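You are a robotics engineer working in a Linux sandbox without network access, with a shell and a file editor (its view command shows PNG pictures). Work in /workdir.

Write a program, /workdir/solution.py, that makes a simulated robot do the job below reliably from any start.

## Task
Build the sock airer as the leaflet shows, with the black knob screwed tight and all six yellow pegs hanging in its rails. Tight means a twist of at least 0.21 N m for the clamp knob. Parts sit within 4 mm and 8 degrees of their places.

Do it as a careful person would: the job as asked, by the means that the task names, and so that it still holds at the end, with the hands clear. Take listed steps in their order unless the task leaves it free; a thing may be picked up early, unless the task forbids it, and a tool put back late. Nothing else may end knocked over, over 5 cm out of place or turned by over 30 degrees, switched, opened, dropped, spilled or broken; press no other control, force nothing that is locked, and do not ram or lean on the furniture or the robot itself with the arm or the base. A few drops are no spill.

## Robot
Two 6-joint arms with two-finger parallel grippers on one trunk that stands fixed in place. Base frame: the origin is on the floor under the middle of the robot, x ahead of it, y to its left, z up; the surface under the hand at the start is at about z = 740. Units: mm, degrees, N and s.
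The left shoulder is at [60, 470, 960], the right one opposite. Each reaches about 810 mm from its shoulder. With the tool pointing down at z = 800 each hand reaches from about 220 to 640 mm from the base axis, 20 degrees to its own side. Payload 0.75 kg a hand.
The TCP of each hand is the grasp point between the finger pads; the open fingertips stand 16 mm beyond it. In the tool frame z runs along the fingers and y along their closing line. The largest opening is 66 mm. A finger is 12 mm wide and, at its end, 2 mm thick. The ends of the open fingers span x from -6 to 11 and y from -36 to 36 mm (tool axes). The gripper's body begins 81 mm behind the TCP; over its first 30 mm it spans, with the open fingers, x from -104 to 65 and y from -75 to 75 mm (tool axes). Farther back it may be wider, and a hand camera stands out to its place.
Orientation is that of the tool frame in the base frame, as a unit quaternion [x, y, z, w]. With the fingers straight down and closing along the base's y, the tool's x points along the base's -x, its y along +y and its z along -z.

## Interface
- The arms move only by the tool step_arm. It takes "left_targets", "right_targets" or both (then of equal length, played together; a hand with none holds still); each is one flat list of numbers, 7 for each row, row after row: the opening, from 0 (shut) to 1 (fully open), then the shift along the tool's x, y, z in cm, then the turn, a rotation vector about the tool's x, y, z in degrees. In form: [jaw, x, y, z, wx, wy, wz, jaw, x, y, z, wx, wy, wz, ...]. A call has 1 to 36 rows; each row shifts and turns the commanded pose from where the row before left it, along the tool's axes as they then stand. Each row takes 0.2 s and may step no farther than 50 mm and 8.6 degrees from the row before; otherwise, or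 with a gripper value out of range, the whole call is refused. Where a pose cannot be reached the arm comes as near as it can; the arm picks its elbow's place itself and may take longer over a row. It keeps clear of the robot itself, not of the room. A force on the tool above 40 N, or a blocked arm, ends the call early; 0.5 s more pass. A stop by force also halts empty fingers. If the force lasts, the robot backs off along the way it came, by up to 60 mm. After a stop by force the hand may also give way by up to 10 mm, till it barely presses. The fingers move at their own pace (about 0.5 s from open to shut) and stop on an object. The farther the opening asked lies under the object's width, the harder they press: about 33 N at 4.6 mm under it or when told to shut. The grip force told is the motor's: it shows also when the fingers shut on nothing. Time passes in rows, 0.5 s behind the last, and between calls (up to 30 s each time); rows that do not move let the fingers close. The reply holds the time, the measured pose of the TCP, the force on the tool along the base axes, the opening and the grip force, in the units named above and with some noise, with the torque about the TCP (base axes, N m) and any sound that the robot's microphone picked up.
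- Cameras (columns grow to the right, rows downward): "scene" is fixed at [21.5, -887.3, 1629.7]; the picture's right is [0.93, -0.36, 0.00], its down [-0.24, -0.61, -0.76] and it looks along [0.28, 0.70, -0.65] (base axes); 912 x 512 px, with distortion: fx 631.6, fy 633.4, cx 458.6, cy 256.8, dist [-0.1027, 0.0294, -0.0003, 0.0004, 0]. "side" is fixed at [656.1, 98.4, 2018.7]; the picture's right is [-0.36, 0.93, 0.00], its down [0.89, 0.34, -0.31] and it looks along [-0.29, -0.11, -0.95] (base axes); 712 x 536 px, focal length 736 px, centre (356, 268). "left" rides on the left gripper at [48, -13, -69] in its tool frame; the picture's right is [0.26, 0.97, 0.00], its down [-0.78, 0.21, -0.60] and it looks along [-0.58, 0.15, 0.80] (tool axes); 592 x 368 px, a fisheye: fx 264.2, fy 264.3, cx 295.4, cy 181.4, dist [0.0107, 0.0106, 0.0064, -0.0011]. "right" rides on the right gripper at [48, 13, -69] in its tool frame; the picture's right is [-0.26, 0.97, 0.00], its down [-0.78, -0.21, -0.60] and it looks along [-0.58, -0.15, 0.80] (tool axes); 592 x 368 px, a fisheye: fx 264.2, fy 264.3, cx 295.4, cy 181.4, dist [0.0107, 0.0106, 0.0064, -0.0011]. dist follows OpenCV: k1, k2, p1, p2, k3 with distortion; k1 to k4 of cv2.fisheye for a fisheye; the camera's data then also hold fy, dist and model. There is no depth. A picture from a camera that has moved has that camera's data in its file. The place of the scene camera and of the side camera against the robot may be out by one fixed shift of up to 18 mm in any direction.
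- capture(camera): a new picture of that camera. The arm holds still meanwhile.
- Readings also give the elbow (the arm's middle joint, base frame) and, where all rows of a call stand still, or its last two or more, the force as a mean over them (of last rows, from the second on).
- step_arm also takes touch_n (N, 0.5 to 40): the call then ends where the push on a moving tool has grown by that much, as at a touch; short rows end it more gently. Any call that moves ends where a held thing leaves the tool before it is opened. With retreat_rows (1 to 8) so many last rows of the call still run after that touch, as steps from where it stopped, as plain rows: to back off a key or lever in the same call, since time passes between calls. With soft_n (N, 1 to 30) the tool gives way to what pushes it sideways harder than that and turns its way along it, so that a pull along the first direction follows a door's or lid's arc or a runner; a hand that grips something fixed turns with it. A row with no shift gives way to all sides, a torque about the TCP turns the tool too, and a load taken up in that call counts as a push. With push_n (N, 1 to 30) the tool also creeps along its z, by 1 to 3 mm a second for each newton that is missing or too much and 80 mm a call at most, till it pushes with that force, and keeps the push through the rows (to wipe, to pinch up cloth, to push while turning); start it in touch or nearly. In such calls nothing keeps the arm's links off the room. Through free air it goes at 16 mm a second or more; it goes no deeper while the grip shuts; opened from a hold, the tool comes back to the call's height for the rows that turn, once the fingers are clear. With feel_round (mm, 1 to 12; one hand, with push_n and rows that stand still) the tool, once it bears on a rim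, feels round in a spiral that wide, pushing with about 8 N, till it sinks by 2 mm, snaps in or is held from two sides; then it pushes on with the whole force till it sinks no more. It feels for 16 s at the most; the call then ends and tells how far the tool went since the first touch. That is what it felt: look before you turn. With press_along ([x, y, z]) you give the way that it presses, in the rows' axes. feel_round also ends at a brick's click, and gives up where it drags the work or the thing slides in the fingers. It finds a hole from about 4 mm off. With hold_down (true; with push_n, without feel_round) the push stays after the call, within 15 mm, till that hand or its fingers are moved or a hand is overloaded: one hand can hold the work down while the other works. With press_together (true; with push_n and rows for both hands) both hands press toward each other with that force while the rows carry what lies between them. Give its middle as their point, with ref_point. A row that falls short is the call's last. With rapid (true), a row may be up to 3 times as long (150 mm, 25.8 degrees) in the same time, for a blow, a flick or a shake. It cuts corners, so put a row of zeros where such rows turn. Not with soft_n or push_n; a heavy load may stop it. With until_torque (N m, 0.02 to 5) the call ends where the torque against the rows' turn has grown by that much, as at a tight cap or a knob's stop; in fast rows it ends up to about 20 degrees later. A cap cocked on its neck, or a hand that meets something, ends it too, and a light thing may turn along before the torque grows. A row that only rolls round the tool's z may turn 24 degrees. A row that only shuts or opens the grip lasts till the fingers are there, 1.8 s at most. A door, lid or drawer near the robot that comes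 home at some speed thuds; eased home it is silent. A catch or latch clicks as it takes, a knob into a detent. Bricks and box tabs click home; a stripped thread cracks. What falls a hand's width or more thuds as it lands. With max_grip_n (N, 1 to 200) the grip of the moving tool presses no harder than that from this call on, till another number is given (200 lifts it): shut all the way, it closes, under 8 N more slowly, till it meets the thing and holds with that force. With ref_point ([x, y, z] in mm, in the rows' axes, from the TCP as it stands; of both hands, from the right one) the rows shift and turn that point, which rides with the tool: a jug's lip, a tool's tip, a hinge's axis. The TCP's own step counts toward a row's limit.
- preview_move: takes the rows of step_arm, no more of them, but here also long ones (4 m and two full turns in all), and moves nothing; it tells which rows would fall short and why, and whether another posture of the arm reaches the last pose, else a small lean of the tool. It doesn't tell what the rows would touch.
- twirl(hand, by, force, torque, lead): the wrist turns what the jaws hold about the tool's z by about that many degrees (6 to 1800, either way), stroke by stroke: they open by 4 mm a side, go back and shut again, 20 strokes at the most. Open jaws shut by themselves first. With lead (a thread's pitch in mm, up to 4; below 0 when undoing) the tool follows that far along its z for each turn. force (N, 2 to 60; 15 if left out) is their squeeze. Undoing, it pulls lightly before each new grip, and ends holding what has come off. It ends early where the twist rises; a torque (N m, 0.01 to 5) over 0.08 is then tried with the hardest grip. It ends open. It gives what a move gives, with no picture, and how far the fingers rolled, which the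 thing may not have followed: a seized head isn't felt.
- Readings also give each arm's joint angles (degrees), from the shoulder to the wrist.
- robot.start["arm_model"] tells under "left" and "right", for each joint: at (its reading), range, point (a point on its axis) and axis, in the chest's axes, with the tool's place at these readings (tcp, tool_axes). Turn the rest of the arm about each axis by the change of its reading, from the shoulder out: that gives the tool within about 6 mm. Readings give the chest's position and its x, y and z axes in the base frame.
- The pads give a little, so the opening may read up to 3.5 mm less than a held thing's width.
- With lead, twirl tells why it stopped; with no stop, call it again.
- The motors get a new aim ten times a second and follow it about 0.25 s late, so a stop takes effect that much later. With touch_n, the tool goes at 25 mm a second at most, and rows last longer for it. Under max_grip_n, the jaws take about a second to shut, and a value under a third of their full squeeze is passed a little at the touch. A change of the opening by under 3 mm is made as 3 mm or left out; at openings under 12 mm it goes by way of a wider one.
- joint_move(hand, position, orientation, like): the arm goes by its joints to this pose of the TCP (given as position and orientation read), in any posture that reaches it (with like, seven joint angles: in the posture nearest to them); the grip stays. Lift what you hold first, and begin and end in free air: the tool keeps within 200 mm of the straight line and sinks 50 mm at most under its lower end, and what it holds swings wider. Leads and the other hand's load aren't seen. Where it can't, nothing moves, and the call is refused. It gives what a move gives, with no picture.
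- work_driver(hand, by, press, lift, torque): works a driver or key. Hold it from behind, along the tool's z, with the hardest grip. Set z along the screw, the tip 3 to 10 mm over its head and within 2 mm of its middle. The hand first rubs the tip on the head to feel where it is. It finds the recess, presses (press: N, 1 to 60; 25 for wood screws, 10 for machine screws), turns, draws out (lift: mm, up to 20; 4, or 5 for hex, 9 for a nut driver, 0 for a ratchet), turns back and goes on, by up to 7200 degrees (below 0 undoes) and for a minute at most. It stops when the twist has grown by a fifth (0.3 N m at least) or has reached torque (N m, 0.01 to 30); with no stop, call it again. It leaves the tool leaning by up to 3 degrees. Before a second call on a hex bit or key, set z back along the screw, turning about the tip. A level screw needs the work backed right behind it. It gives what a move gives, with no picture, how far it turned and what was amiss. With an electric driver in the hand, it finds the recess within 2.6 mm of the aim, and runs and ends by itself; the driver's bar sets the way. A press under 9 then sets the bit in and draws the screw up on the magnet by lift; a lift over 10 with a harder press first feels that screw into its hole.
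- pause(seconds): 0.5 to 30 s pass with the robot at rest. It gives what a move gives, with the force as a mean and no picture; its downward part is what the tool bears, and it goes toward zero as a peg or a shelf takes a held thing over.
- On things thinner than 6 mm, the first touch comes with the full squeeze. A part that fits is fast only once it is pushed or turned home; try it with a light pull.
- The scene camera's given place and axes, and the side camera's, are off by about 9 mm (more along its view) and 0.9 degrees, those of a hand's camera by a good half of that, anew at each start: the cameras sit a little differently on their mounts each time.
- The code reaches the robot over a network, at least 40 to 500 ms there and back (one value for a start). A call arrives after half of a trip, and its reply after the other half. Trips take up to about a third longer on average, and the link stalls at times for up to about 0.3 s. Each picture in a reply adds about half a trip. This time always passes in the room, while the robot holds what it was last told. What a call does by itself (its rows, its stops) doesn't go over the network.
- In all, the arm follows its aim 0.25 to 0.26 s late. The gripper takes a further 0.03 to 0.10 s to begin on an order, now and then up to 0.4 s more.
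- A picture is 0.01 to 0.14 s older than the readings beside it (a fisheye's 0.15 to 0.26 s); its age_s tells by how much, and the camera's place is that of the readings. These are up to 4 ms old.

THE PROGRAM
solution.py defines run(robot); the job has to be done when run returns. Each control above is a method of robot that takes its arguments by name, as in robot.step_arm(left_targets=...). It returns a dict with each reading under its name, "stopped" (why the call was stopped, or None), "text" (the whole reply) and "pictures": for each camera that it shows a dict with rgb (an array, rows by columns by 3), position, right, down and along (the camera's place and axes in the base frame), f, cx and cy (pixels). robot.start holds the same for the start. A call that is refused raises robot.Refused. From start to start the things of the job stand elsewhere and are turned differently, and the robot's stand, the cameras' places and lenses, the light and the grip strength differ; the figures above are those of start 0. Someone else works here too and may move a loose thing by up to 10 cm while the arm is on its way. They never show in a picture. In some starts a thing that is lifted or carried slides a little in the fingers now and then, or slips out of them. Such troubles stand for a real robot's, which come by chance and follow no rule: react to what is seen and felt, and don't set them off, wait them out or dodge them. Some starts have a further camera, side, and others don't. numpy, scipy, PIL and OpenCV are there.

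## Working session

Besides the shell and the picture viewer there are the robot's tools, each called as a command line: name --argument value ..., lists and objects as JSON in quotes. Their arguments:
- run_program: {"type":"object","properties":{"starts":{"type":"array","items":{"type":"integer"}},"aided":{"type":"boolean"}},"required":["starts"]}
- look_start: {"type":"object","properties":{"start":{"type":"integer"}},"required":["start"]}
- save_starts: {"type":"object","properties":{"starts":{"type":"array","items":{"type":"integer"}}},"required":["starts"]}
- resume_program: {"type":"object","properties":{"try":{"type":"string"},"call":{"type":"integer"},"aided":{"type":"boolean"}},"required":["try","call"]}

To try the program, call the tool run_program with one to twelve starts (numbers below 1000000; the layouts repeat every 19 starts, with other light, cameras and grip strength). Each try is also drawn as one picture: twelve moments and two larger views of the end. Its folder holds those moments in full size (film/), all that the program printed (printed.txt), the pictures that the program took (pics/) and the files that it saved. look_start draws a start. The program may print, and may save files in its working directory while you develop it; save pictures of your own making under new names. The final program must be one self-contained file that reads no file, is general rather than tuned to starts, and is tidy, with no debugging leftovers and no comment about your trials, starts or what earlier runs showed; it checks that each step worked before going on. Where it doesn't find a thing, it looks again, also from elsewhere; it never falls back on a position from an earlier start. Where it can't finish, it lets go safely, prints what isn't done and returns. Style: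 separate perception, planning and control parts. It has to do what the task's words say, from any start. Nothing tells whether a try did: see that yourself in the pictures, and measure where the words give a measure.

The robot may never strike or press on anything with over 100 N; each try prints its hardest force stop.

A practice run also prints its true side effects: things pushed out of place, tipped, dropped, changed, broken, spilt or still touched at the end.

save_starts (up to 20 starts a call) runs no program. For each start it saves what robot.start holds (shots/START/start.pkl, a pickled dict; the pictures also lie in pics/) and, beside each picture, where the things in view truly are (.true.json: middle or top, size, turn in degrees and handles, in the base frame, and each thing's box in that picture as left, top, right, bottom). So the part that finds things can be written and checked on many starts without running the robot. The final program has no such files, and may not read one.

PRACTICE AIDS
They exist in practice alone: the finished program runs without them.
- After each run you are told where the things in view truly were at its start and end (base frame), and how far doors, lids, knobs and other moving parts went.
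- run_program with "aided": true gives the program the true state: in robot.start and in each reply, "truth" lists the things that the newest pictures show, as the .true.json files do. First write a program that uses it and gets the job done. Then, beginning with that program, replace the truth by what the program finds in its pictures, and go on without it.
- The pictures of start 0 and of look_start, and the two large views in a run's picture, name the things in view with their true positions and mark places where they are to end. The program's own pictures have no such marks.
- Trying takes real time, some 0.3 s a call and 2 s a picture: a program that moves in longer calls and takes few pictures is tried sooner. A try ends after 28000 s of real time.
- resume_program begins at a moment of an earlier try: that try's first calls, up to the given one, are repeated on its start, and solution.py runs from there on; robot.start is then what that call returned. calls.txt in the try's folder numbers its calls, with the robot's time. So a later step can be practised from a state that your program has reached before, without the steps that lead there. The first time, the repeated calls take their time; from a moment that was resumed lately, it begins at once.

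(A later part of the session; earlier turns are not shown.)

```bash
cd /workdir; cat src/a_geometry.py src/b_models.py
```

```text
"""Builds the sock airer with two arms, guided by the two hand cameras.

Parts of this file: geometry and kinematics, models of the things, perception, planning,
control, and the job itself. Lengths are in mm, angles in degrees, poses are 4 x 4 matrices.
"""
import collections
import copy
import functools
import heapq
import itertools

import cv2
import numpy as np
from scipy import ndimage
from scipy.optimize import linear_sum_assignment
from scipy.spatial.transform import Rotation

# ======================================================================================
# Geometry and kinematics
# ======================================================================================

X, Y, Z = np.eye(3)
TABLE_Z = 740.0
SIDES = ("left", "right")


def shift(x=0.0, y=0.0, z=0.0):
    """Pure translation; the arguments may be arrays."""
    x, y, z = np.broadcast_arrays(x, y, z)
    pose = np.tile(np.eye(4), x.shape + (1, 1))
    pose[..., :3, 3] = np.stack([x, y, z], -1)
    return pose


def turn(axis, degrees):
    """Pure rotation about "x", "y" or "z"; the angle may be an array."""
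    angle = np.radians(degrees)
    i, j = {"x": (1, 2), "y": (2, 0), "z": (0, 1)}[axis]
    pose = np.tile(np.eye(4), np.shape(angle) + (1, 1))
    pose[..., i, i] = pose[..., j, j] = np.cos(angle)
    pose[..., j, i] = np.sin(angle)
    pose[..., i, j] = -np.sin(angle)
    return pose


def pose_of(rotation, position):
    pose = np.eye(4)
    pose[:3, :3], pose[:3, 3] = rotation, position
    return pose


def inverse(pose):
    result = np.zeros_like(pose)
    result[..., :3, :3] = np.swapaxes(pose[..., :3, :3], -1, -2)
    result[..., :3, 3:] = -result[..., :3, :3] @ pose[..., :3, 3:]
    result[..., 3, 3] = 1.0
    return result


def carry(pose, points):
    """Points (n x 3) as seen from outside the frame or frames `pose`."""
    return points @ np.swapaxes(pose[..., :3, :3], -1, -2) + pose[..., None, :3, 3]


def from_twist(twist):
    """Pose from a shift and a rotation vector."""
    return pose_of(Rotation.from_rotvec(twist[3:], degrees=True).as_matrix(), twist[:3])


def to_twist(pose):
    rotation = Rotation.from_matrix(pose[..., :3, :3]).as_rotvec(degrees=True)
    return np.concatenate([pose[..., :3, 3], rotation], -1)


def adjoint(pose):
    """Matrix that turns a twist in the frame `pose` into the same twist in the outer frame."""
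    rotation = pose[:3, :3]
    lever = np.radians(np.cross(pose[:3, 3], rotation.T).T)
    return np.block([[rotation, lever], [np.zeros((3, 3)), rotation]])


def length(vectors):
    return np.linalg.norm(vectors, axis=-1)


def unit(vectors):
    return vectors / (length(vectors)[..., None] + 1e-12)


def angle_between(a, b):
    return np.degrees(np.arccos(np.clip((unit(a) * unit(b)).sum(-1), -1, 1)))


def gap(a, b):
    """Distance and angle between two poses."""
    twist = to_twist(inverse(a) @ b)
    return length(twist[..., :3]), length(twist[..., 3:])


POINTING_DOWN = turn("y", 180)
SHOULDERS = {"left": np.array([60.0, 470.0, 960.0]), "right": np.array([60.0, -470.0, 960.0])}
MIRROR = np.array([-1, 1, 1, -1, 1, -1])
UPPER_ARM = (59.55, 300.0)
FOREARM = 300.0
WRIST_TO_TCP = 199.7
JOINT_LOW = np.array([-150.0, -70.0, 24.0, -120.0, 18.0, -168.0])
JOINT_HIGH = np.array([150.0, 66.0, 150.0, 120.0, 110.0, 168.0])


def link_frames(shoulder, joints):
    """Frames of the elbow, the wrist and the tool for joint angles (... x 6)."""
    q = np.moveaxis(np.asarray(joints, float), -1, 0)
    elbow = (shift(*shoulder) @ turn("z", q[0]) @ turn("y", q[1])
             @ shift(UPPER_ARM[0], 0, UPPER_ARM[1]) @ turn("y", q[2] - 90))
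    wrist = elbow @ shift(FOREARM) @ turn("x", q[3]) @ turn("y", q[4])
    return elbow, wrist, wrist @ turn("x", q[5]) @ shift(WRIST_TO_TCP) @ turn("y", 90)


def solve_joints(shoulder, tool):
    """Joint angles for tool poses, elbow up and wrist bent down; NaN where out of reach."""
    wrist = tool[..., :3, 3] - WRIST_TO_TCP * tool[..., :3, 2] - shoulder
    reach, upper = length(wrist), np.hypot(*UPPER_ARM)
    crook = np.degrees(np.arctan2(*UPPER_ARM))
    with np.errstate(invalid="ignore"):
        at_shoulder = np.arccos((upper ** 2 + reach ** 2 - FOREARM ** 2) / (2 * upper * reach))
        at_elbow = np.arccos((upper ** 2 + FOREARM ** 2 - reach ** 2) / (2 * upper * FOREARM))
    waist = np.degrees(np.arctan2(wrist[..., 1], wrist[..., 0]))
    lean = np.degrees(np.arctan2(length(wrist[..., :2]), wrist[..., 2]) - at_shoulder) - crook
    bend = 180 - np.degrees(at_elbow) + crook
    m = turn("y", 90 - lean - bend) @ turn("z", -waist) @ tool @ turn("y", -90)
    hand = np.degrees([np.arctan2(m[..., 1, 0], -m[..., 2, 0]),
                       np.arccos(np.clip(m[..., 0, 0], -1, 1)),
                       np.arctan2(m[..., 0, 1], m[..., 0, 2])])
    return np.stack([waist, lean, bend, *hand], -1)


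def joint_margin(joints):
    """Degrees to the nearest end of the working range; negative outside of it."""
    margin = np.minimum(joints - JOINT_LOW, JOINT_HIGH - joints).min(-1)
    return np.nan_to_num(margin, nan=-99.0)


class ArmModel:
    """Where an arm's tool and camera truly are for given joint readings.

    `errors` holds the joints' offsets (6), the shift of the shoulder (3) and the shift and
    turn of the camera on its mount (6).
    """

    def __init__(self, side):
        self.side = side
        self.errors = np.zeros(15)
        s = 1.0 if side == "left" else -1.0
        axes = np.array([[0.256 * s, 0.967, 0], [-0.776, 0.205 * s, -0.596], [-0.576, 0.153 * s, 0.803]])
        self.nominal_mount = pose_of(Rotation.from_matrix(axes.T).as_matrix(), [47.9, -12.7 * s, -69.0])

    def frames(self, joints):
        return link_frames(SHOULDERS[self.side] + self.errors[6:9], joints + self.errors[:6])

    def tool(self, joints):
        return self.frames(joints)[2]

    def mount(self):
        return self.nominal_mount @ from_twist(self.errors[9:])

    def camera(self, joints):
        return self.tool(joints) @ self.mount()

    def joints(self, tool):
        return solve_joints(SHOULDERS[self.side] + self.errors[6:9], tool) - self.errors[:6]


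# ======================================================================================
# Models of the things
# ======================================================================================

class Shape:
    """A thing's solids (boxes and upright drums) and sample points along its edges.

    Each edge sample has a direction and the normals of the two faces that meet there.
    """

    def __init__(self, colour, step=4.0):
        self.colour, self.step = colour, step
        self.solids = []
        self.edges = np.zeros((0, 4, 3))
        self.hollow = np.zeros(0, bool)

    def _add(self, points, direction, first, second, hollow=False):
        samples = np.stack(np.broadcast_arrays(points, direction, first, second), 1)
        self.edges = np.concatenate([self.edges, samples])
        self.hollow = np.concatenate([self.hollow, np.full(len(samples), hollow)])

    def line(self, a, b, first, second, hollow=False, step=None):
        a, b = np.array(a, float), np.array(b, float)
        count = max(2, round(length(b - a) / (step or self.step)))
        along = (np.arange(count)[:, None] + 1) / (count + 1)
        self._add(a + (b - a) * along, unit(b - a), first, second, hollow)

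    def rim(self, centre, hx, hy, facing, hollow=False, corner=0.0):
        """A level rectangle on a face that looks up (facing 1) or down (-1)."""
        out, step = (-1, 2.0) if hollow else (1, None)
        for s in (1, -1):
            for along, across in (((hx - corner) * X, s * hy * Y), ((hy - corner) * Y, s * hx * X)):
                self.line(centre + across - along, centre + across + along,
                          facing * Z, out * unit(across), hollow, step)

    def ring(self, radius, z, facing, hollow=False):
        angles = np.linspace(0, 2 * np.pi, max(16, round(6.3 * radius / self.step)), endpoint=False)
        out = np.stack([np.cos(angles), np.sin(angles), 0 * angles], 1)
        self._add(out * radius + z * Z, np.cross(Z, out), facing * Z, -out if hollow else out, hollow)

    def uprights(self, hx, hy, z0, z1, x=0.0):
        for sx, sy in itertools.product((1, -1), repeat=2):
            self.line([x + sx * hx, sy * hy, z0], [x + sx * hx, sy * hy, z1], sx * X, sy * Y)

    def solid(self, hx, hy, z0, z1, x=0.0, is_round=False):
        self.solids.append((np.array([x, 0, (z0 + z1) / 2]), np.array([hx, hy, (z1 - z0) / 2]), is_round))

    def box(self, hx, hy, z0, z1, x=0.0, corner=0.0):
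        self.solid(hx, hy, z0, z1, x)
        self.rim(np.array([x, 0, z1]), hx, hy, 1, corner=corner)
        self.rim(np.array([x, 0, z0]), hx, hy, -1, corner=corner)
        if corner < 4:
            self.uprights(hx - 0.2 * corner, hy - 0.2 * corner, z0, z1, x)

    def drum(self, radius, z0, z1):
        self.solid(radius, radius, z0, z1, is_round=True)
        self.ring(radius, z1, 1)
        self.ring(radius, z0, -1)

    def slot(self, x, y, hx, hy, z0, z1):
        """A rectangular hole through the thing."""
        self.rim(np.array([x, y, z1]), hx, hy, 1, hollow=True)
        self.rim(np.array([x, y, z0]), hx, hy, -1, hollow=True)

    def corners(self):
        signs = np.array(list(itertools.product((-1, 1), repeat=3)))
        return np.concatenate([centre + half * signs for centre, half, _ in self.solids])

    def middle(self):
        return (self.corners.min(0) + self.corners.max(0)) / 2

    def radius(self):
        return length(self.corners - self.middle).max()

    def distance(self, points):
        """Signed distance of points, given in the shape's frame, from its surface."""
        nearest = np.full(points.shape[:-1], np.inf)
        for centre, half, is_round in self.solids:
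            beyond = np.abs(points - centre) - half
            if is_round:
                beyond[..., 0], beyond[..., 1] = length((points - centre)[..., :2]) - half[0], -np.inf
            nearest = np.minimum(nearest, length(np.maximum(beyond, 0)) + np.minimum(beyond.max(-1), 0))
        return nearest

    def cloud(self, step, low, high):
        """Points of a regular grid whose distance from the surface lies between two bounds."""
        reach = np.floor((self.corners.max(0) - self.middle + max(high, 0)) / step)
        grid = np.stack(np.meshgrid(*(np.arange(-n, n + 1) * step for n in reach)), -1).reshape(-1, 3) + self.middle
        distance = self.distance(grid)
        return grid[(distance >= low) & (distance <= high)]

    def outline_from(self, eye):
        """Edge samples, with the sides of the drums as they appear from `eye`."""
        sides = Shape(self.colour, self.step / 2)
        for centre, half, is_round in self.solids:
            distance = length(eye[:2] - centre[:2])
            if is_round and half[2] > 8 and distance > 1.5 * half[0]:
                towards = unit((eye - centre) * [1, 1, 0])
                cosine = half[0] / distance
                for s in (1, -1):
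                    out = cosine * towards + s * np.sqrt(1 - cosine ** 2) * np.cross(Z, towards)
                    foot = centre + out * half[0]
                    sides.line(foot - Z * half[2], foot + Z * half[2], towards, -towards)
        return np.concatenate([self.edges, sides.edges]), np.concatenate([self.hollow, sides.hollow])


BASE_RADIUS, PLATE_TOP, SOCKET_TOP, POST_SEAT = 70.0, 14.0, 50.0, 16.0
POST_SHOULDER, SPIGOT_TOP, STUD_TOP = 150.0, 180.0, 202.0
HUB_HEIGHT, RAIL_HEIGHT, DISC_HEIGHT, KNOB_HEIGHT, PEG_STEM = 12.0, 18.0, 10.0, 22.0, 50.0
PEG_HOLES = {"white rail": (-112.3, -62.2, 62.2, 112.3), "red rail": (-85.2, 85.2)}


def rail_shape(name, colour, half_length, bridge):
    rail = Shape(colour)
    arm = (half_length - 13.2) / 2
    for s in (1, -1):
        rail.box(arm, 12.45, 0, RAIL_HEIGHT, x=s * (13.2 + arm))
        for z, facing in zip(bridge, (-Z, Z)):
            rail.line([-13, s * 12.45, z], [13, s * 12.45, z], facing, s * Y)
    rail.solid(13.2, 12.45, *bridge)
    rail.slot(0, 0, 6.2, 6.2, *bridge)
    for x in PEG_HOLES[name]:
        rail.slot(x, 0, 6.4, 5.4, 0, RAIL_HEIGHT)
    return rail


def make_shapes():
    base = Shape("plain", 5.0)
    base.drum(BASE_RADIUS - 0.5, 1.9, PLATE_TOP)
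    base.solid(16, 16, PLATE_TOP, SOCKET_TOP)
    base.rim(SOCKET_TOP * Z, 16, 16, 1, corner=2)
    base.rim(SOCKET_TOP * Z, 9.2, 9.2, 1, hollow=True)
    base.uprights(15.7, 15.7, 16, SOCKET_TOP - 2)

    post = Shape("plain", 3.0)
    post.box(8.9, 8.9, 0, POST_SHOULDER + 0.3)
    post.solid(5.9, 5.9, POST_SHOULDER, SPIGOT_TOP)
    post.uprights(5.9, 5.9, POST_SHOULDER, SPIGOT_TOP - 2)
    post.rim((SPIGOT_TOP - 1.7) * Z, 5.9, 5.9, 1)
    post.solid(4, 4, SPIGOT_TOP, STUD_TOP, is_round=True)
    post.ring(3.8, STUD_TOP, 1)

    hub = Shape("blue")
    hub.box(27, 27, 0, HUB_HEIGHT, corner=6)
    hub.slot(0, 0, 6.15, 6.15, 0, HUB_HEIGHT)

    disc = Shape("blue", 3.0)
    disc.drum(24.7, 0, DISC_HEIGHT)
    disc.ring(4.7, DISC_HEIGHT, 1, hollow=True)
    disc.ring(4.7, 0, -1, hollow=True)

    knob = Shape("black", 2.5)
    knob.drum(15.2, 0, KNOB_HEIGHT)

    peg = Shape("yellow", 2.5)
    peg.solid(5.9, 4.95, 0, PEG_STEM)
    peg.uprights(5.9, 4.95, 0, PEG_STEM)
    peg.rim(0 * Z, 5.9, 4.95, -1)
    peg.box(9.95, 9, PEG_STEM, 64.3, corner=2)

    post_block = Shape("wood", 5.0)
    post_block.box(35, 35, 0, 40, corner=2)

    peg_block = Shape("wood", 6.0)
    peg_block.box(72, 48, 0, 36, corner=2)
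    for x, y in itertools.product((-52, 0, 52), (-28, 28)):
        peg_block.rim(np.array([x, y, 36]), 6.5, 6.5, 1, hollow=True)

    cover = Shape("clear")
    cover.drum(27.5, 0, 106)

    return {"base": base, "post": post, "hub": hub, "disc": disc, "knob": knob, "peg": peg,
            "white rail": rail_shape("white rail", "plain", 127.2, (0, 9)),
            "red rail": rail_shape("red rail", "red", 100.0, (9, RAIL_HEIGHT)),
            "post block": post_block, "peg block": peg_block, "cover": cover}


SHAPES = make_shapes()
ON_SIDE, ON_END, UPSIDE_DOWN = turn("x", 90), turn("y", 90), turn("x", 180)
WAYS_TO_REST = {
    "post": [np.eye(4), ON_SIDE],
    "hub": [np.eye(4), ON_SIDE],
    "white rail": [np.eye(4), ON_SIDE, UPSIDE_DOWN],
    "red rail": [np.eye(4), ON_SIDE, UPSIDE_DOWN],
    "disc": [np.eye(4), ON_SIDE],
    "knob": [np.eye(4), ON_SIDE],
    "peg": [np.eye(4), turn("x", 85.4), turn("y", 85.4), UPSIDE_DOWN],
}
TURN_SYMMETRY = {"base": 4, "post": 4, "hub": 4, "post block": 4, "disc": 24, "knob": 24, "cover": 24}


def resting_poses(kind):
    """The ways a thing can rest on the table, with its middle over the origin."""
    shape, poses = SHAPES[kind], []
    for attitude in WAYS_TO_REST.get(kind, [np.eye(4)]):
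        x, y, _ = carry(attitude, shape.middle[None])[0]
        lowest = carry(attitude, shape.edges[:, 0])[:, 2].min() - (1.9 if kind == "base" else 0)
        poses.append(shift(-x, -y, TABLE_Z - lowest) @ attitude)
    return poses


def symmetries(kind):
    """The turns about its own axis that leave a thing looking the same."""
    return turn("z", np.arange(0, 360, 360 / TURN_SYMMETRY.get(kind, 2)))


class Thing:
    """One thing in the room, with its pose in the base frame.

    Where it cannot be gripped squarely, the closing fingers are left to turn it by `skew`.
    """

    def __init__(self, kind, pose):
        self.kind, self.shape, self.pose, self.skew = kind, SHAPES[kind], pose, 0

    def pose_in_grip(self):
        return shift(*self.middle()) @ turn("z", self.skew) @ shift(*-self.middle()) @ self.pose

    def middle(self):
        return carry(self.pose, self.shape.middle[None])[0]

    def lowest(self):
        return carry(self.pose, self.shape.edges[:, 0])[:, 2].min()

    def hulls(self):
        """For each solid, points whose convex hull is that solid."""
        for centre, half, is_round in self.shape.solids:
            flat = carry(turn("z", np.arange(0, 360, 30)), X[None])[:, 0] if is_round else [X + Y, X - Y, Y - X, -X - Y]
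            yield carry(self.pose, centre + half * np.concatenate([np.array(flat) + Z, np.array(flat) - Z]))

    def around(self, point, radius):
        """A copy of the thing that has only the edges near a point."""
        part, near = copy.copy(self), length(carry(self.pose, self.shape.edges[:, 0]) - point) < radius
        part.shape = copy.copy(self.shape)
        part.shape.edges, part.shape.hollow = self.shape.edges[near], self.shape.hollow[near]
        return part

    def distance(self, points):
        return self.shape.distance((points - self.pose[:3, 3]) @ self.pose[:3, :3])


def make_airer():
    """The parts in the leaflet's order, placed in the frame of the airer's base."""
    hub = POST_SEAT + POST_SHOULDER
    rails = {"white rail": shift(z=hub + HUB_HEIGHT), "red rail": shift(z=hub + HUB_HEIGHT) @ turn("z", 90)}
    disc = hub + HUB_HEIGHT + RAIL_HEIGHT
    stack = {"base": np.eye(4), "post": shift(z=POST_SEAT), "hub": shift(z=hub), **rails,
             "disc": shift(z=disc), "knob": shift(z=disc + DISC_HEIGHT)}
    pegs = [Thing("peg", pose @ shift(x, 0, RAIL_HEIGHT - PEG_STEM)) for name, pose in rails.items() for x in PEG_HOLES[name]]
    return [Thing(kind, pose) for kind, pose in stack.items()] + pegs


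AIRER = make_airer()
KIT = [part.kind for part in AIRER]
POST, KNOB = KIT.index("post"), KIT.index("knob")
HOLDERS = [None, 0, 1, 1, 1, 1, 1, 3, 3, 3, 3, 4, 4]
PAD = np.array([3.8, 0.0, 11.0])
SQUARE, ROUND = np.arange(0, 360, 90), np.arange(0, 360, 15)


def within_holder(index):
    """The pose of a part of the airer in the frame of the part that takes it."""
    return inverse(AIRER[HOLDERS[index]].pose) @ AIRER[index].pose


def finger_section(z, opening, inner, outer):
    """Corners of a cut through the finger on the tool's +y side."""
    back = 16 - z
    return [[x, opening / 2 + y, z] for x in (-1.5 - 0.352 * back, 9 + 0.2 * back) for y in (inner, outer)]


def finger_hulls(opening):
    """Convex pieces that together cover both fingers, in the tool frame."""
    blade = finger_section(16, opening, 0, 2) + finger_section(-35, opening, 4.8, 24)
    root = finger_section(-35, opening, 4, 38) + finger_section(-67, opening, 7, 38)
    return [np.array(piece) * [1, s, 1] for piece in (blade, root) for s in (1, -1)]


def finger_outline(opening, eye):
    """Points and directions of the fingers' edges that stand out as seen from `eye`."""
    edges = Shape("black", 2.0)
    for s in (1, -1):
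        tip, knuckle = (np.array(finger_section(z, opening, 0.095 * (16 - z), 2 + 0.433 * (16 - z))) * [1, s, 1]
                        for z in (12, -18))
        edges.line(tip[3], knuckle[3], Z, Z)
        if opening > 25 and opening / 2 - s * eye[1] > 12:
            edges.line(tip[0], tip[0] + 1.55 * (knuckle[0] - tip[0]), Z, Z)
            edges.line([-1, s * opening / 2, 16], [7, s * opening / 2, 16], Z, Z, step=1.3)
    return edges.edges[:, 0], edges.edges[:, 1]
```

```bash
cd /workdir; cat src/c_vision.py src/d_watching.py
```

```text
# ======================================================================================
# Perception: pictures, and fitting the things' edges to them
# ======================================================================================

class View:
    """One picture of a hand camera, with the joint readings and the opening at that moment."""

    def __init__(self, picture, model, joints, opening):
        self.image = picture["rgb"].astype(np.float32)
        self.focal = np.array([picture["f"], picture["fy"]])
        self.centre = np.array([picture["cx"], picture["cy"]])
        self.lens = np.array(picture["dist"])
        self.model, self.joints, self.opening = model, joints, opening
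        self.place()
        self.mask_fingers()

    def place(self, correction=(0, 0, 0, 0, 0, 0)):
        """Puts the camera where the arm's model has it, apart from a small correction."""
        self.camera = self.model.camera(self.joints) @ from_twist(np.array(correction, float))
        self.tool = self.camera @ inverse(self.model.mount())

    def mask_fingers(self):
        """Marks the pixels that show the fingers or lie outside the lens's circle."""
        rim = np.ones(self.image.shape[:2], np.uint8)
        cv2.circle(rim, tuple(int(c) for c in self.centre), 287, 0, -1)
        rim[:4] = rim[-4:] = rim[:, :4] = rim[:, -4:] = 1
        self.hidden = (rim > 0) | self.covered_by(carry(self.tool, hull) for hull in finger_hulls(self.opening))

    def covered_by(self, hulls):
        """The pixels in or next to the outlines of convex sets of points."""
        mask = np.zeros(self.image.shape[:2], np.uint8)
        steps = np.linspace(0, 1, 8, endpoint=False)[:, None]
        for hull in hulls:
            points = carry(inverse(self.camera), hull)
            if points[:, 2].max() > 2:
                points[:, 2] = np.maximum(points[:, 2], 2)
                flat = (points[:, :2] / points[:, 2:]).astype(np.float32)
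                corners = unit(points[cv2.convexHull(flat, returnPoints=False)[:, 0]])
                border = corners[:, None] * (1 - steps) + np.roll(corners, -1, 0)[:, None] * steps
                cv2.fillPoly(mask, [np.round(self.pixels(border.reshape(-1, 3))).astype(np.int32)], 1)
        return cv2.dilate(mask, np.ones((7, 7), np.uint8)) > 0

    def _stretch(self, angle):
        k, square = self.lens.astype(angle.dtype), angle * angle
        return 1 + square * (k[0] + square * (k[1] + square * (k[2] + square * k[3])))

    def pixels(self, points):
        """Pixels of points given in the camera's frame."""
        radius = np.hypot(points[..., 0], points[..., 1]) + 1e-6
        angle = np.arctan2(radius, points[..., 2])
        return points[..., :2] * (angle * self._stretch(angle) / radius)[..., None] * self.focal + self.centre

    def project(self, points):
        return self.pixels(carry(inverse(self.camera), points))

    def rays(self, pixels):
        """Directions, in the camera's frame, that belong to pixels."""
        flat = (pixels - self.centre) / self.focal
        angle = radius = length(flat) + 1e-9
        for _ in range(6):
            angle = radius / self._stretch(angle)
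        return np.concatenate([flat * (np.sin(angle) / radius)[..., None], np.cos(angle)[..., None]], -1)

    def cells(self, pixels):
        """Row and column indices of pixels; those outside fall on the hidden border."""
        height, width = self.hidden.shape
        cells = np.clip(pixels + 0.5, 0, [width - 1, height - 1]).astype(int)
        return cells[..., 1], cells[..., 0]

    def contrast_across(self, pixels, normals, reach):
        """Colour contrast along short lines across an edge: offsets, and one row for each line."""
        offsets = np.arange(-reach - 1, reach + 1.01, 0.5)
        lines = pixels[:, None] + normals[:, None] * offsets[:, None]
        colours = 0
        for side in (-1, 0, 1):
            at = (lines + side * normals[:, None, ::-1] * [1, -1]).astype(np.float32)
            colours += cv2.remap(self.image, at, None, cv2.INTER_CUBIC, borderMode=cv2.BORDER_REPLICATE) / 3
        change = length(colours[:, 4:] - colours[:, :-4])
        return offsets[2:-2], change / (colours[:, 2:-2].mean(-1) + 40) * 160


def blocked(eye, points, thing, margin):
    """Which of the points the thing, grown by `margin`, hides from `eye`."""
    eye, points = carry(inverse(thing.pose), eye[None])[0], carry(inverse(thing.pose), points)
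    way = points - eye + 1e-9
    hit = np.zeros(len(points), bool)
    for centre, half, is_round in thing.shape.solids:
        ends = (centre - eye + np.array([[[-1]], [[1]]]) * (half + margin)) / way
        enter, leave = ends.min(0).max(1), ends.max(0).min(1)
        if is_round:
            a, b = (way[:, :2] ** 2).sum(1), way[:, :2] @ (eye - centre)[:2]
            root = np.sqrt(np.maximum(b * b - a * (length((eye - centre)[:2]) ** 2 - (half[0] + margin) ** 2), 0))
            enter, leave = np.maximum(enter, (-b - root) / a), np.minimum(leave, (-b + root) / a)
        hit |= (enter < leave) & (enter < 1) & (leave > 0)
    return hit


class EdgeSamples:
    """Points on model edges as one view should show them, and where it does show edges."""

    def __init__(self, view, frame, points, directions, spacing):
        self.view, self.points = view, points
        local = carry(frame, points)
        self.pixels = view.pixels(local)
        tangents = (view.pixels(carry(frame, points + 0.1 * directions)) - self.pixels) / 0.1
        self.normals = unit(tangents)[:, ::-1] * [-1, 1]
        self.worth = np.minimum(length(tangents) * spacing / 3, 1)
        self.weights = self.worth

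    @classmethod
    def of(cls, view, thing, others):
        """The edges of the thing that neither it, the fingers nor the other things hide."""
        eye = view.camera[:3, 3]
        own_eye = carry(inverse(thing.pose), eye[None])[0]
        edges, hollow = thing.shape.outline_from(own_eye)
        sight = own_eye - edges[:, 0]
        facing = (unit(sight)[:, None] * edges[:, 2:]).sum(-1)
        thin = (facing.min(1) > 0) & (facing.min(1) < length(sight) / 900)
        keep = np.where(hollow, facing[:, 0] > 0.15, (facing.max(1) > 0.05) & ~thin)
        edges = edges[keep]
        world = carry(thing.pose, edges[:, 0])
        keep = ~view.hidden[view.cells(view.project(world))] & ~blocked(eye, world, thing, -0.6)
        for other in others:
            if other is not thing and keep.any() and may_overlap(eye, thing, other):
                keep &= ~blocked(eye, world + unit(eye - world) * 3, other, 0.8)
        return cls(view, inverse(view.camera) @ thing.pose, edges[keep, 0], edges[keep, 1], thing.shape.step)

    def match(self, spread, share=0.0):
        """Takes for each sample the best edge within some `spread` pixels that has a share of the top contrast."""
        offsets, contrast = self.view.contrast_across(self.pixels, self.normals, max(3, round(2.5 * spread)))
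        inner = contrast[:, 1:-1]
        peaks = (inner >= contrast[:, :-2]) & (inner > contrast[:, 2:]) & (inner > np.maximum(9, share * inner.max(1, keepdims=True)))
        merit = peaks * np.sqrt(inner) * np.exp(-offsets[1:-1] ** 2 / (2 * spread ** 2))
        best, rows = merit.argmax(1) + 1, np.arange(len(merit))
        a, b, c = (contrast[rows, best + k] for k in (-1, 0, 1))
        self.offsets = offsets[best] + 0.25 * (a - c) / np.minimum(a - 2 * b + c, -1e-6)
        self.found = self.pixels + self.normals * self.offsets[:, None]
        self.weights = self.worth * (merit.max(1) > 0) * np.minimum(b / 35, 1)
        return self

    def linearise(self, frame):
        """Misfits in pixels, and their slopes for a twist of the points in their own frame."""
        local = carry(frame, self.points)
        pixels = self.view.pixels(local)
        moved = self.view.pixels(local + 0.01 * frame[:3, :3].T[:, None])
        slopes = ((moved - pixels) * self.normals).sum(-1).T / 0.01
        return pixels, np.hstack([slopes, np.radians(np.cross(self.points, slopes))])

    def equations(self, frame, spread):
        """Robust normal equations for a twist of the points in their own frame."""
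        pixels, slopes = self.linearise(frame)
        misfit = ((pixels - self.found) * self.normals).sum(1)
        weighted = slopes * (self.weights / (1 + (2 * misfit / spread) ** 2) / spread ** 2)[:, None]
        return weighted.T @ slopes, weighted.T @ misfit

    def support(self):
        """How much of the outline the picture bears out, and how much it could."""
        borne_out = np.sqrt(self.weights * self.worth) * np.exp(-self.offsets ** 2 / 0.9)
        return np.array([borne_out.sum(), self.worth.sum()])


def may_overlap(eye, a, b):
    """Whether two things can overlap in a picture taken from `eye`."""
    sights = [thing.middle() - eye for thing in (a, b)]
    sizes = [min(1, thing.shape.radius / length(sight)) for thing, sight in zip((a, b), sights)]
    return angle_between(*sights) < np.degrees(np.arcsin(sizes).sum())


def freedom(thing, frame, spreads):
    """The thing's own twists that stand for one standard deviation along each axis of `frame`."""
    return adjoint(inverse(thing.pose) @ frame) * np.asarray(spreads, float)


def lying_freedom(thing, mm, degrees):
    """Freedom of a thing that rests on the table."""
    return freedom(thing, shift(*thing.middle()), [mm, mm, 0, 0, 0, degrees])


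ARM_SPREADS = np.array([1.5, 1.5, 1.5, 3, 3, 3, 8, 8, 10, 3, 3, 6, 0.4, 0.4, 0.4])
VIEW_SPREADS = np.array([0.6, 0.6, 0.6, 0.12, 0.12, 0.12])
STILL = np.zeros(6)


def error_slopes(pose_now, model):
    """Twists of `pose_now()` for one standard deviation of each of the arm's errors."""
    errors, before, slopes = model.errors, inverse(pose_now()), []
    for nudge in 0.01 * np.diag(ARM_SPREADS):
        model.errors = errors + nudge
        slopes.append(before @ pose_now())
    model.errors = errors
    return to_twist(np.array(slopes)).T / 0.01


def adjust(views, loose, schedule, joined=None, screens=(), view_spreads=VIEW_SPREADS, calibrate=False):
    """Moves things, and the cameras a little, till the things' edges lie on those in the pictures.

    `loose` maps things to their own freedom, `joined` some of them to one that they share, and
    `screens` only hide. `schedule` gives the search widths in pixels. With `calibrate` the arms' errors
    are fitted too, helped by the fingers' outline. Returns the support for each thing.
    """
    models = list(dict.fromkeys(view.model for view in views)) if calibrate else []
    joined, columns, size = joined or {}, {}, 0
    for item in [*views, *loose, *models, "shared"]:
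        width = 15 if item in models else 6
        columns[item], size = np.arange(size, size + width), size + width
    x = np.zeros(size)
    for model in models:
        x[columns[model]] = model.errors / ARM_SPREADS
    first_poses = {thing: thing.pose for thing in loose}
    things = list(loose)

    def settle():
        for model in models:
            model.errors = x[columns[model]] * ARM_SPREADS
        for view in views if view_spreads.any() else ():
            view.place(x[columns[view]] * view_spreads)
        for thing, twists in loose.items():
            together = from_twist(joined[thing] @ x[columns["shared"]]) if thing in joined else np.eye(4)
            thing.pose = first_poses[thing] @ together @ from_twist(twists @ x[columns[thing]])

    def add(samples, frame, spread, *blocks):
        matrix, vector = samples.equations(frame, spread)
        index = np.concatenate([columns[item] for item, _ in blocks])
        slopes = np.hstack([slope for _, slope in blocks])
        normal[np.ix_(index, index)] += slopes.T @ matrix @ slopes
        gradient[index] += slopes.T @ vector

    settle()
    for spread in schedule:
        seen = {(view, thing): EdgeSamples.of(view, thing, [*things, *screens]) for view in views for thing in things}
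        seen = {key: samples.match(spread) for key, samples in seen.items() if len(samples.points) > 3}
        fingers, arm_slopes = {}, {}
        for view in views if calibrate else ():
            view.mask_fingers()
            mount = view.model.mount()
            outline = finger_outline(view.opening, mount[:3, 3])
            fingers[view] = EdgeSamples(view, inverse(mount), *outline, 2.0).match(2 * spread - 1, share=0.7)
            arm_slopes[view] = error_slopes(lambda v=view: v.model.camera(v.joints), view.model)
        for _ in range(2):
            normal, gradient = np.eye(size), x.copy()
            for (view, thing), samples in seen.items():
                frame = inverse(view.camera) @ thing.pose
                from_camera = -adjoint(inverse(frame))
                blocks = [(view, from_camera * view_spreads), (thing, loose[thing])]
                blocks += [("shared", joined[thing])] if thing in joined else []
                blocks += [(view.model, from_camera @ arm_slopes[view])] if calibrate else []
                add(samples, frame, spread, *blocks)
            for view, samples in fingers.items():
                mount = view.model.mount()
                add(samples, inverse(mount), 2 * spread - 1, (view.model, -adjoint(mount) @ np.diag(ARM_SPREADS)[9:]))
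            x -= np.linalg.solve(normal, gradient)
            settle()
    support = {thing: np.array([0.0, 3.0]) for thing in things}
    for (_, thing), samples in seen.items():
        support[thing] += samples.support()
    return {thing: found / possible for thing, (found, possible) in support.items()}


# ======================================================================================
# Perception: taking stock of the table, and close looks at single things
# ======================================================================================

WIDE, NARROW, EXACT = (7, 5, 4, 3, 2, 1.5, 1, 1), (4, 3, 2, 1.5, 1, 1), (2, 1.5, 1)
CLOSE_SPREADS = np.array([1.5, 1.5, 1.2, 0.25, 0.25, 0.25])
SURE, DOUBTFUL = 0.55, 0.33


def still_there(views, things, tower):
    """Those of the things that the pictures show where they were."""
    def support(thing):
        slack = freedom(thing, shift(*thing.middle()), [3, 3, 0, 0, 0, 4])
        return adjust(best_views(views, thing, 6), {thing: slack}, NARROW, screens=things + tower, view_spreads=STILL)[thing]

    supports = [support(thing) for thing in things]
    TRACE("still there", [(thing.kind, round(found, 2)) for thing, found in zip(things, supports)])
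    return [thing for thing, found in zip(things, supports) if found > (0.12 if thing.kind == "cover" else 0.5)]


def settle_all(views, things, tower):
    """Fits the things on the table and the arms' errors together, twice trying the things' other ways to lie."""
    lying = [thing for thing in things if thing.lowest() < TABLE_Z + 8]
    for _ in range(2):
        adjust(views, {thing: lying_freedom(thing, 5, 5) for thing in lying}, (2.5, 1.5, 1, 1), screens=tower, calibrate=True)
        for thing in lying:
            if thing.kind in KIT:
                fit_resting(best_views(views, thing, 6), thing, [other for other in things + tower if other is not thing])


def best_fit(view, thing, guesses, slack, screens=(), schedule=NARROW):
    """Fits a thing from each of some first guesses. Keeps the best pose and returns its support."""
    fits = []
    for rank, pose in enumerate(guesses):
        thing.pose = pose
        support = adjust([view], {thing: slack(thing)}, schedule, screens=screens, view_spreads=STILL)[thing]
        fits.append((support - 0.02 * (rank > 0), thing.pose))
    support, thing.pose = max(fits, key=lambda fit: fit[0])
    return support


def see_loose(view, thing, screens):
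    """Fits a loose thing in a close picture and returns the support."""
    def slack(fitted):
        return freedom(fitted, shift(*fitted.middle()), [4, 4, 0.5, 0.2, 0.2, 8])

    first = thing.pose
    standing_peg = thing.kind == "peg" and abs(first[2, 2]) > 0.9
    support = best_fit(view, thing, first @ turn("z", [0, 90] if standing_peg else [0]), slack, screens, WIDE)
    if support < SURE:
        moved = turn("z", SQUARE + 45)[:, :3, 0] * 7
        turned = first @ turn("z", [30, 60, 120, 150]) if standing_peg else []
        support = best_fit(view, thing, [thing.pose, *(shift(*moved.T) @ first), *turned], slack, screens)
    return support


def see_held(view, load):
    """Fits a thing whose pose is given in the tool frame, hides it in the picture and returns the support."""
    def slack(fitted):
        return freedom(fitted, pad, [1.5, 0.5, 1.5, 0.7, 3, 1])

    pad, held = view.tool @ shift(*PAD), Thing(load.kind, view.tool @ load.pose)
    support = best_fit(view, held, [held.pose], slack)
    if support < SURE:
        slips = [shift(x, 0, z) @ turn("y", tilt) for x, z in ((0, 0), (0, 6), (0, -4), (5, 0), (-5, 0)) for tilt in (0, 7, -7, 15, -15, 25, -25)]
        support = best_fit(view, held, [held.pose, *(pad @ np.array(slips) @ shift(*-PAD) @ load.pose)], slack)
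    before, load.pose = load.pose, inverse(view.tool) @ held.pose
    TRACE("load", load.kind, support, to_twist(inverse(shift(*PAD)) @ load.pose @ inverse(before) @ shift(*PAD)))
    view.hidden |= view.covered_by(held.hulls())
    return support


def shown(view, things, screens):
    """How much of each thing's outline lies open to a view."""
    return np.array([EdgeSamples.of(view, thing, [*things, *screens]).worth.sum() for thing in things])


def fit_tower(view, parts, screens, schedule):
    """Fits the camera and the parts built so far, and returns each one's support.

    The whole may shift and turn on the table, the post rocks in its socket, and each part may turn about it.
    """
    base = parts[0]
    socket = base.pose @ shift(z=(POST_SEAT + SOCKET_TOP) / 2)
    own = {part: freedom(part, part.pose, [0, 0, 0, 0, 0, 1]) for part in parts}
    joined = {part: freedom(part, socket, [1, 1, 0, 0.7 * (part is not base), 0.7 * (part is not base), 2]) for part in parts}
    return np.array(list(adjust([view], own, schedule, joined, screens, CLOSE_SPREADS).values()))


def see_tower(view, tower, screens, schedule):
    """Fits the tower, from other first guesses too if it is poorly borne out.

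    Returns the support, or None if too little of the tower is in sight.
    """
    parts = [part for part in tower.values() if part.kind != "peg"]
    weights = shown(view, parts, screens) * [4 if "rail" in part.kind else 1 for part in parts]
    if weights.sum() < 12:
        return None
    axis, fits = parts[0].pose, []
    first = np.array([shift(*axis[:2, 3], TABLE_Z + AIRER[index].pose[2, 3]) @ turn("z", heading(part.pose[:3, 0]))
                      for index, part in tower.items() if part in parts])
    slips = [np.eye(4), *turn("z", np.outer(range(3, 25, 3), [1, -1]).ravel()), *shift(*5 * turn("z", SQUARE)[:, :3, 0].T)]
    for slip in slips:
        for part, pose in zip(parts, axis @ slip @ inverse(axis) @ first):
            part.pose = pose
        support = np.average(fit_tower(view, parts, screens, NARROW if fits else schedule), weights=weights)
        if not fits or support > max(fits[0][0] + 0.06, SURE - 0.05):
            fits.append((support, [part.pose for part in parts], view.camera, view.tool))
        if fits[-1][0] > SURE + 0.03:
            break
    support, poses, view.camera, view.tool = max(fits, key=lambda fit: fit[0])
    for part, pose in zip(parts, poses if support > DOUBTFUL else first):
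        part.pose = pose
    for index in tower:
        if KIT[index] == "peg":
            tower[index].pose = tower[HOLDERS[index]].pose @ within_holder(index)
    return support


def see_detail(view, thing, point, radius, screens):
    """Fits only the edges of a thing near a point. Returns the thing's pose by those, and their support."""
    def slack(fitted):
        return freedom(fitted, pose_of(fitted.pose[:3, :3], point), [1, 1, 0.2, 0.1, 0.1, 1])

    detail = thing.around(point, radius)
    support = best_fit(view, detail, [detail.pose], slack, [other for other in screens if other is not thing])
    return detail.pose, support


def see_lift(view, part, seated, highest, screens):
    """How far above the pose `seated` a picture shows a part, and the support for that."""
    def slack(fitted):
        return freedom(fitted, fitted.pose, [0.4, 0.4, 1.5, 0.7, 0.7, 2])

    support = best_fit(view, part, seated @ shift(z=np.arange(0, highest + 5, 4.0)), slack, screens, EXACT)
    return (inverse(seated) @ part.pose)[2, 3], support
```

```bash
cd /workdir; cat src/g_control.py src/h_skills.py
```

```text
# ======================================================================================
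# Control: one arm
# ======================================================================================

class Trouble(Exception):
    """A step did not go as planned, and the table has to be looked over again."""


class Rethink(Exception):
    """A step was broken off because things are known to be other than planned."""


class Arm:
    """Sends an arm its rows, keeps track of the commanded pose and makes up for the joints' lag."""

    def __init__(self, robot, side):
        self.robot, self.side, self.model = robot, side, ArmModel(side)
        self.jaw = 1.0
        self.load = self.grasp = None
        self.drift = np.eye(4)
        self.lag_found = np.zeros((2, 6))
        self.rising = np.full(6, 0.5)
        self.read(robot.start)
        self.camera_mount = inverse(self.reading) @ camera_pose(robot.start["pictures"][side])
        self.take_over(self.joints)

    def read(self, reply):
        """Takes the readings from a reply; the tool's pose refines the rounded joint angles."""
        self.reading = pose_of(Rotation.from_quat(reply[self.side + "_orientation"]).as_matrix(), reply[self.side + "_position"])
        angles = np.delete(reply[self.side + "_joint angles"], 2) * (MIRROR if self.side == "left" else 1)
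        here, *moved = link_frames(SHOULDERS[self.side], angles + np.eye(7, 6, -1) * 0.03)[2]
        misfit, *slopes = to_twist(inverse(here) @ np.array([self.reading, *moved])) / np.repeat([0.15, 0.08], 3)
        slopes = np.array(slopes)
        self.joints = angles + 0.03 * np.linalg.solve(slopes @ slopes.T + np.eye(6), slopes @ misfit)
        self.opening = reply[self.side + "_width"]
        self.force = np.array(reply[self.side + "_ft_force"])
        self.torque = np.array(reply[self.side + "_torque"])
        return reply

    def tool(self):
        """Where the tool is, with the drift from the model that the last picture showed."""
        return self.drift @ self.model.tool(self.joints)

    def take_over(self, command):
        """Sets the commanded pose anew, so that the rows to come start from a known one."""
        pose = link_frames(SHOULDERS[self.side], command)[2]
        self.read(self.robot.joint_move(hand=self.side, position=pose[:3, 3].tolist(),
                                        orientation=Rotation.from_matrix(pose[:3, :3]).as_quat().tolist()))
        self.command = command

    def relax(self):
        """Commands the arm to stay where it is, pressing on nothing."""
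        self.rising[:] = 0.5
        self.take_over(self.joints + self.lags(self.joints, 0.5))

    def lags(self, joints, rising):
        """How far each joint's command must lead it; `rising` is 1 as its angle rises, 0 as it falls."""
        reach = length(link_frames(np.zeros(3), joints)[1][:2, 3])
        down, up = self.lag_found + [[-0.15, 0.1 - 0.0056 * reach, -0.7, -0.2, -0.4, -0.2],
                                     [0.15, 0.7 - 0.0021 * reach, 0.3, 0.2, 0.15, 0.2]]
        return down + (up - down) * rising

    def play(self, commands, **options):
        """Plays joint commands, one for each row. Returns why they were stopped, or None."""
        for first in range(0, len(commands), 36):
            chunk = np.array([self.command, *commands[first:first + 36]])
            poses = link_frames(SHOULDERS[self.side], chunk)[2]
            steps = to_twist(inverse(poses[:-1]) @ poses[1:]) * [0.1, 0.1, 0.1, 1, 1, 1]
            rows = np.insert(steps, 0, self.jaw, axis=1).round(6).ravel().tolist()
            reply = self.read(self.robot.step_arm(**{self.side + "_targets": rows}, **options))
            self.command = chunk[-1]
            if reply["stopped"] or "push_n" in options:
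                self.relax()
            if self.load and self.opening < self.grasp.width - 6:
                kind, self.load = self.load.kind, None
                raise Trouble(f"the {kind} has slipped out of the fingers")
            if reply["stopped"]:
                return reply["stopped"]
        return None

    def follow(self, path, pace=35.0, learn=True, **options):
        """Moves through the joint angles of a path, by at most `pace` mm a row, easing in at its end.

        What the joints fall short by is added to their lags; `learn` may also name single joints for that.
        """
        corners = np.array([self.joints, *path])
        if joint_margin(corners[1:]).min() < -6:
            raise Trouble("a pose is out of reach")
        passed = np.append(0, np.cumsum(travel(corners[:-1], corners[1:]) + 1e-6))
        marks, step = [passed[-1]], min(pace, 3.0)
        while marks[0] > step:
            marks.insert(0, marks[0] - step)
            step = min(pace, 1.8 * step)
        marks = np.union1d(marks, passed[1:]) if len(path) < 6 else np.array(marks)
        wanted = np.stack([np.interp(marks, passed, column) for column in corners.T], 1)
        commands, turned = [self.command], self.joints.copy()
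        for joints in wanted:
            moved = np.abs(joints - turned) > 0.04
            self.rising = np.where(moved, joints > turned, self.rising)
            turned = np.where(moved, joints, turned)
            commands += small_steps(commands[-1], joints + self.lags(joints, self.rising))
        stopped = self.play(commands[1:], **options)
        if not stopped:
            self.lag_found += 0.8 * learn * np.clip(corners[-1] - self.joints, -0.8, 0.8) * [self.rising == 0, self.rising == 1]
        return stopped

    def glide(self, *goals, pace=8.0, **options):
        """Moves the tool along straight lines through the poses."""
        poses = inverse(self.drift) @ np.array([self.tool(), *goals])
        return self.follow(np.concatenate([straight_path(self.model, a, b) for a, b in zip(poses, poses[1:])]), pace, **options)

    def approach(self, start, goal):
        """Comes to the goal by way of `start`, with every joint taking a run-up from one side.

        The same approach falls short in the same way, so a second one is more exact than the first.
        """
        first, last = self.model.joints(inverse(self.drift) @ np.array([start, goal]))
        run_up = np.where(first - last > -0.2, 1, -1) * np.maximum(np.abs(first - last), 0.6)
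        return self.follow([last + run_up, last], 8.0)

    def swing_to(self, point, place):
        """Joint angles that bring a point of the tool to a nearby place by waist, wrist pitch and shoulder alone.

        Also returns the turn of the shoulder that lowers the point by one millimetre there.
        """
        used, joints = np.eye(6)[[0, 4, 1]], self.joints
        for _ in range(3):
            here, *moved = carry(self.drift @ self.model.tool(joints + [0 * used[0], *used]), point[None])[:, 0]
            slopes = (np.array(moved) - here).T
            joints = joints + np.linalg.solve(slopes, place - here) @ used
        return joints, used[2] / -slopes[2, 2]

    def line_up(self, point, place, height):
        """Brings a point of the tool to a height from where the shoulder alone can lower it on a place."""
        level, down = self.swing_to(point, place)
        sideways, above = np.array([1, 0, 0, 0, 1, 0]), level - (height + 3) * down
        self.rising[[2, 3, 5]] = 0.5
        path = [np.where(down, above, self.joints), above + 0.5 * sideways, above, level - height * down]
        return self.follow(path, 7.0, learn=sideways)

    def dip(self, point, z):
        """Lowers a point of the tool to a height by the shoulder alone, so that on a rim it is not pushed aside."""
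        here = carry(self.tool(), point[None])[0]
        self.rising[[0, 2, 3, 4, 5]] = 0.5
        return self.follow([self.joints + (here[2] - z) * self.swing_to(point, here)[1]], 4.0, learn=False)

    def roll(self, angle, pace, **options):
        """Turns the last joint alone to an angle, by `pace` degrees a row."""
        goal = np.append(self.command[:5], angle)
        return self.play(np.linspace(self.command, goal, int(abs(angle - self.command[5]) / pace) + 2)[1:], **options)

    def set_opening(self, opening, **options):
        self.jaw = float(np.clip(opening / 66, 0, 1))
        self.play([self.command] * 2, **options)

    def look(self):
        picture = self.robot.capture(camera=self.side)["pictures"][self.side]
        joints = solve_joints(SHOULDERS[self.side], camera_pose(picture) @ inverse(self.camera_mount))
        return View(picture, self.model, joints, self.opening)


def camera_pose(picture):
    axes = np.array([picture["right"], picture["down"], picture["along"]]).T
    return pose_of(Rotation.from_matrix(axes).as_matrix(), picture["position"])


def small_steps(start, goal):
    """Joint commands from one to another, close enough together for single rows."""
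    distance, angle = gap(*link_frames(np.zeros(3), np.array([start, goal]))[2])
    return list(np.linspace(start, goal, int(max(distance / 42, angle / 7.5)) + 2)[1:])


# ======================================================================================
# Control: taking things and putting them down
# ======================================================================================

PARKED = np.array([5.0, -25.0, 110.0, 0.0, 90.0, 0.0])


def mirrored(joints, side):
    """Joint angles given for the left arm, for either arm."""
    return np.array(joints, float) * (MIRROR if side == "right" else 1)


def unhindered(stopped):
    if stopped:
        raise Trouble(stopped)


def travel_to(arm, world, joints):
    arm.drift = np.eye(4)
    if joint_margin(joints) < -3:
        raise Trouble("a pose is out of reach")
    body = Body(arm.model, max(arm.opening, 66 * arm.jaw), arm.load)
    path = plan_path(body, world.obstacles(), arm.joints, joints)
    if path is None:
        raise Trouble("there is no clear path")
    unhindered(arm.follow(path[1:], 22 if arm.load else 36, learn=False))


def park(arm, world):
    if travel(arm.joints, mirrored(PARKED, arm.side)) > 60:
        travel_to(arm, world, mirrored(PARKED, arm.side))


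def close_in(arm, goal, tolerance):
    for _ in range(3):
        unhindered(arm.glide(goal))
        if gap(arm.tool(), goal)[0] < tolerance:
            break


def look_at(arm, world, thing):
    """Corrects what is known of a loose thing by a close look."""
    view, before = arm.look(), thing.pose
    support = see_loose(view, thing, world.things)
    TRACE("look at", thing.kind, support, to_twist(inverse(before) @ thing.pose), view=view, things=world.things)
    if support < DOUBTFUL:
        thing.pose = before
        raise Trouble(f"the {thing.kind} is not where it was")


def grip(arm, world, thing, grasp):
    """Closes the fingers on a thing, after a close look at it."""
    planned = thing.pose_in_grip() @ grasp.pose
    arm.jaw = grasp.opening / 66
    travel_to(arm, world, arm.model.joints(planned @ shift(z=-BACK_OFF)))
    unhindered(arm.glide(planned @ shift(z=15 - BACK_OFF)))
    look_at(arm, world, thing)
    tool = thing.pose_in_grip() @ grasp.pose
    distance, angle = gap(planned, tool)
    if distance > 8 or angle > 12:
        raise Rethink(f"the {thing.kind} lies differently")
    close_in(arm, tool @ shift(z=-8), 2)
    unhindered(arm.glide(tool))
    offset = to_twist(inverse(arm.tool()) @ tool)
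    arm.set_opening(0)
    TRACE("gripped", thing.kind, arm.opening, grasp.width, offset)
    if not -3.6 < arm.opening - grasp.width < 2:
        withdraw(arm, grasp.opening)
        raise Trouble(f"the fingers missed the {thing.kind}")
    world.things.remove(thing)
    arm.load, arm.grasp = Thing(thing.kind, from_twist(offset * [1, 0, 1, 0, 1, 0]) @ inverse(grasp.pose)), grasp


def pick(arm, world, thing, grasp):
    grip(arm, world, thing, grasp)
    unhindered(arm.glide(shift(z=rise_of(thing)) @ arm.tool(), learn=False))


def withdraw(arm, opening):
    arm.set_opening(opening)
    arm.glide(arm.tool() @ shift(z=-BACK_OFF), pace=12, learn=False)


def let_go(arm, world):
    thing, arm.load = Thing(arm.load.kind, arm.tool() @ arm.load.pose), None
    world.things.append(thing)
    withdraw(arm, arm.grasp.opening)
    return thing


def hold_at(arm, pose):
    """The pose of the tool that has the held thing at a pose."""
    return pose @ inverse(arm.load.pose)


def miss(arm, pose):
    """The twist from a pose to that of the held thing."""
    return to_twist(inverse(pose) @ arm.tool() @ arm.load.pose)


def put_down(arm, world, goal):
    travel_to(arm, world, arm.model.joints(hold_at(arm, shift(z=TABLE_RISE) @ goal)))
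    view = arm.look()
    see_held(view, arm.load)
    TRACE("over place", view=view, things=[Thing(arm.load.kind, view.tool @ arm.load.pose)])
    close_in(arm, hold_at(arm, shift(z=8) @ goal), 2)
    arm.glide(hold_at(arm, shift(z=-1.5) @ goal))
    TRACE("down", miss(arm, goal))
    thing = let_go(arm, world)
    thing.pose = shift(*(thing.middle() - carry(goal, thing.shape.middle[None])[0])[:2]) @ goal
    look_at(arm, world, thing)


def slide_base(arm, world, base, grasp, goal):
    """Drags the base over the table, taking some of its weight."""
    grip(arm, world, base, grasp)
    way = way_of_base(base.pose, goal)
    ahead = shift(*4 * unit(goal[:3, 3] - base.pose[:3, 3]))
    stopped = arm.glide(*hold_at(arm, shift(z=16) @ np.array([*way, ahead @ goal])), pace=4, learn=False)
    TRACE("slid", stopped, miss(arm, goal), arm.force)
    arm.relax()
    base = let_go(arm, world)
    base.pose = shift(*base.pose[:2, 3], TABLE_Z) @ turn("z", heading(base.pose[:3, 0]))
    look_at(arm, world, base)


def empty_hand(arm, world):
    """Puts down whatever the hand holds, and gets the hand clear of the things."""
    if arm.load and arm.load.kind == "base":
        arm.relax()
        let_go(arm, world)
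    elif arm.load:
        held = Thing(arm.load.kind, arm.tool() @ arm.load.pose)
        if Body(arm.model, arm.opening, arm.load).clearance(world.obstacles(), arm.joints) < 3:
            arm.glide(shift(z=rise_of(held)) @ arm.tool(), learn=False)
        place = place_for_load(arm.model, arm.load, arm.grasp.opening, world.obstacles())
        if place is None:
            raise Trouble(f"there is no room to put the {held.kind} down")
        put_down(arm, world, place)
    elif Body(arm.model, arm.opening).clearance(world.obstacles(), arm.joints) < 5:
        withdraw(arm, min(arm.opening + 13, 66) if arm.jaw == 0 else arm.opening)
```

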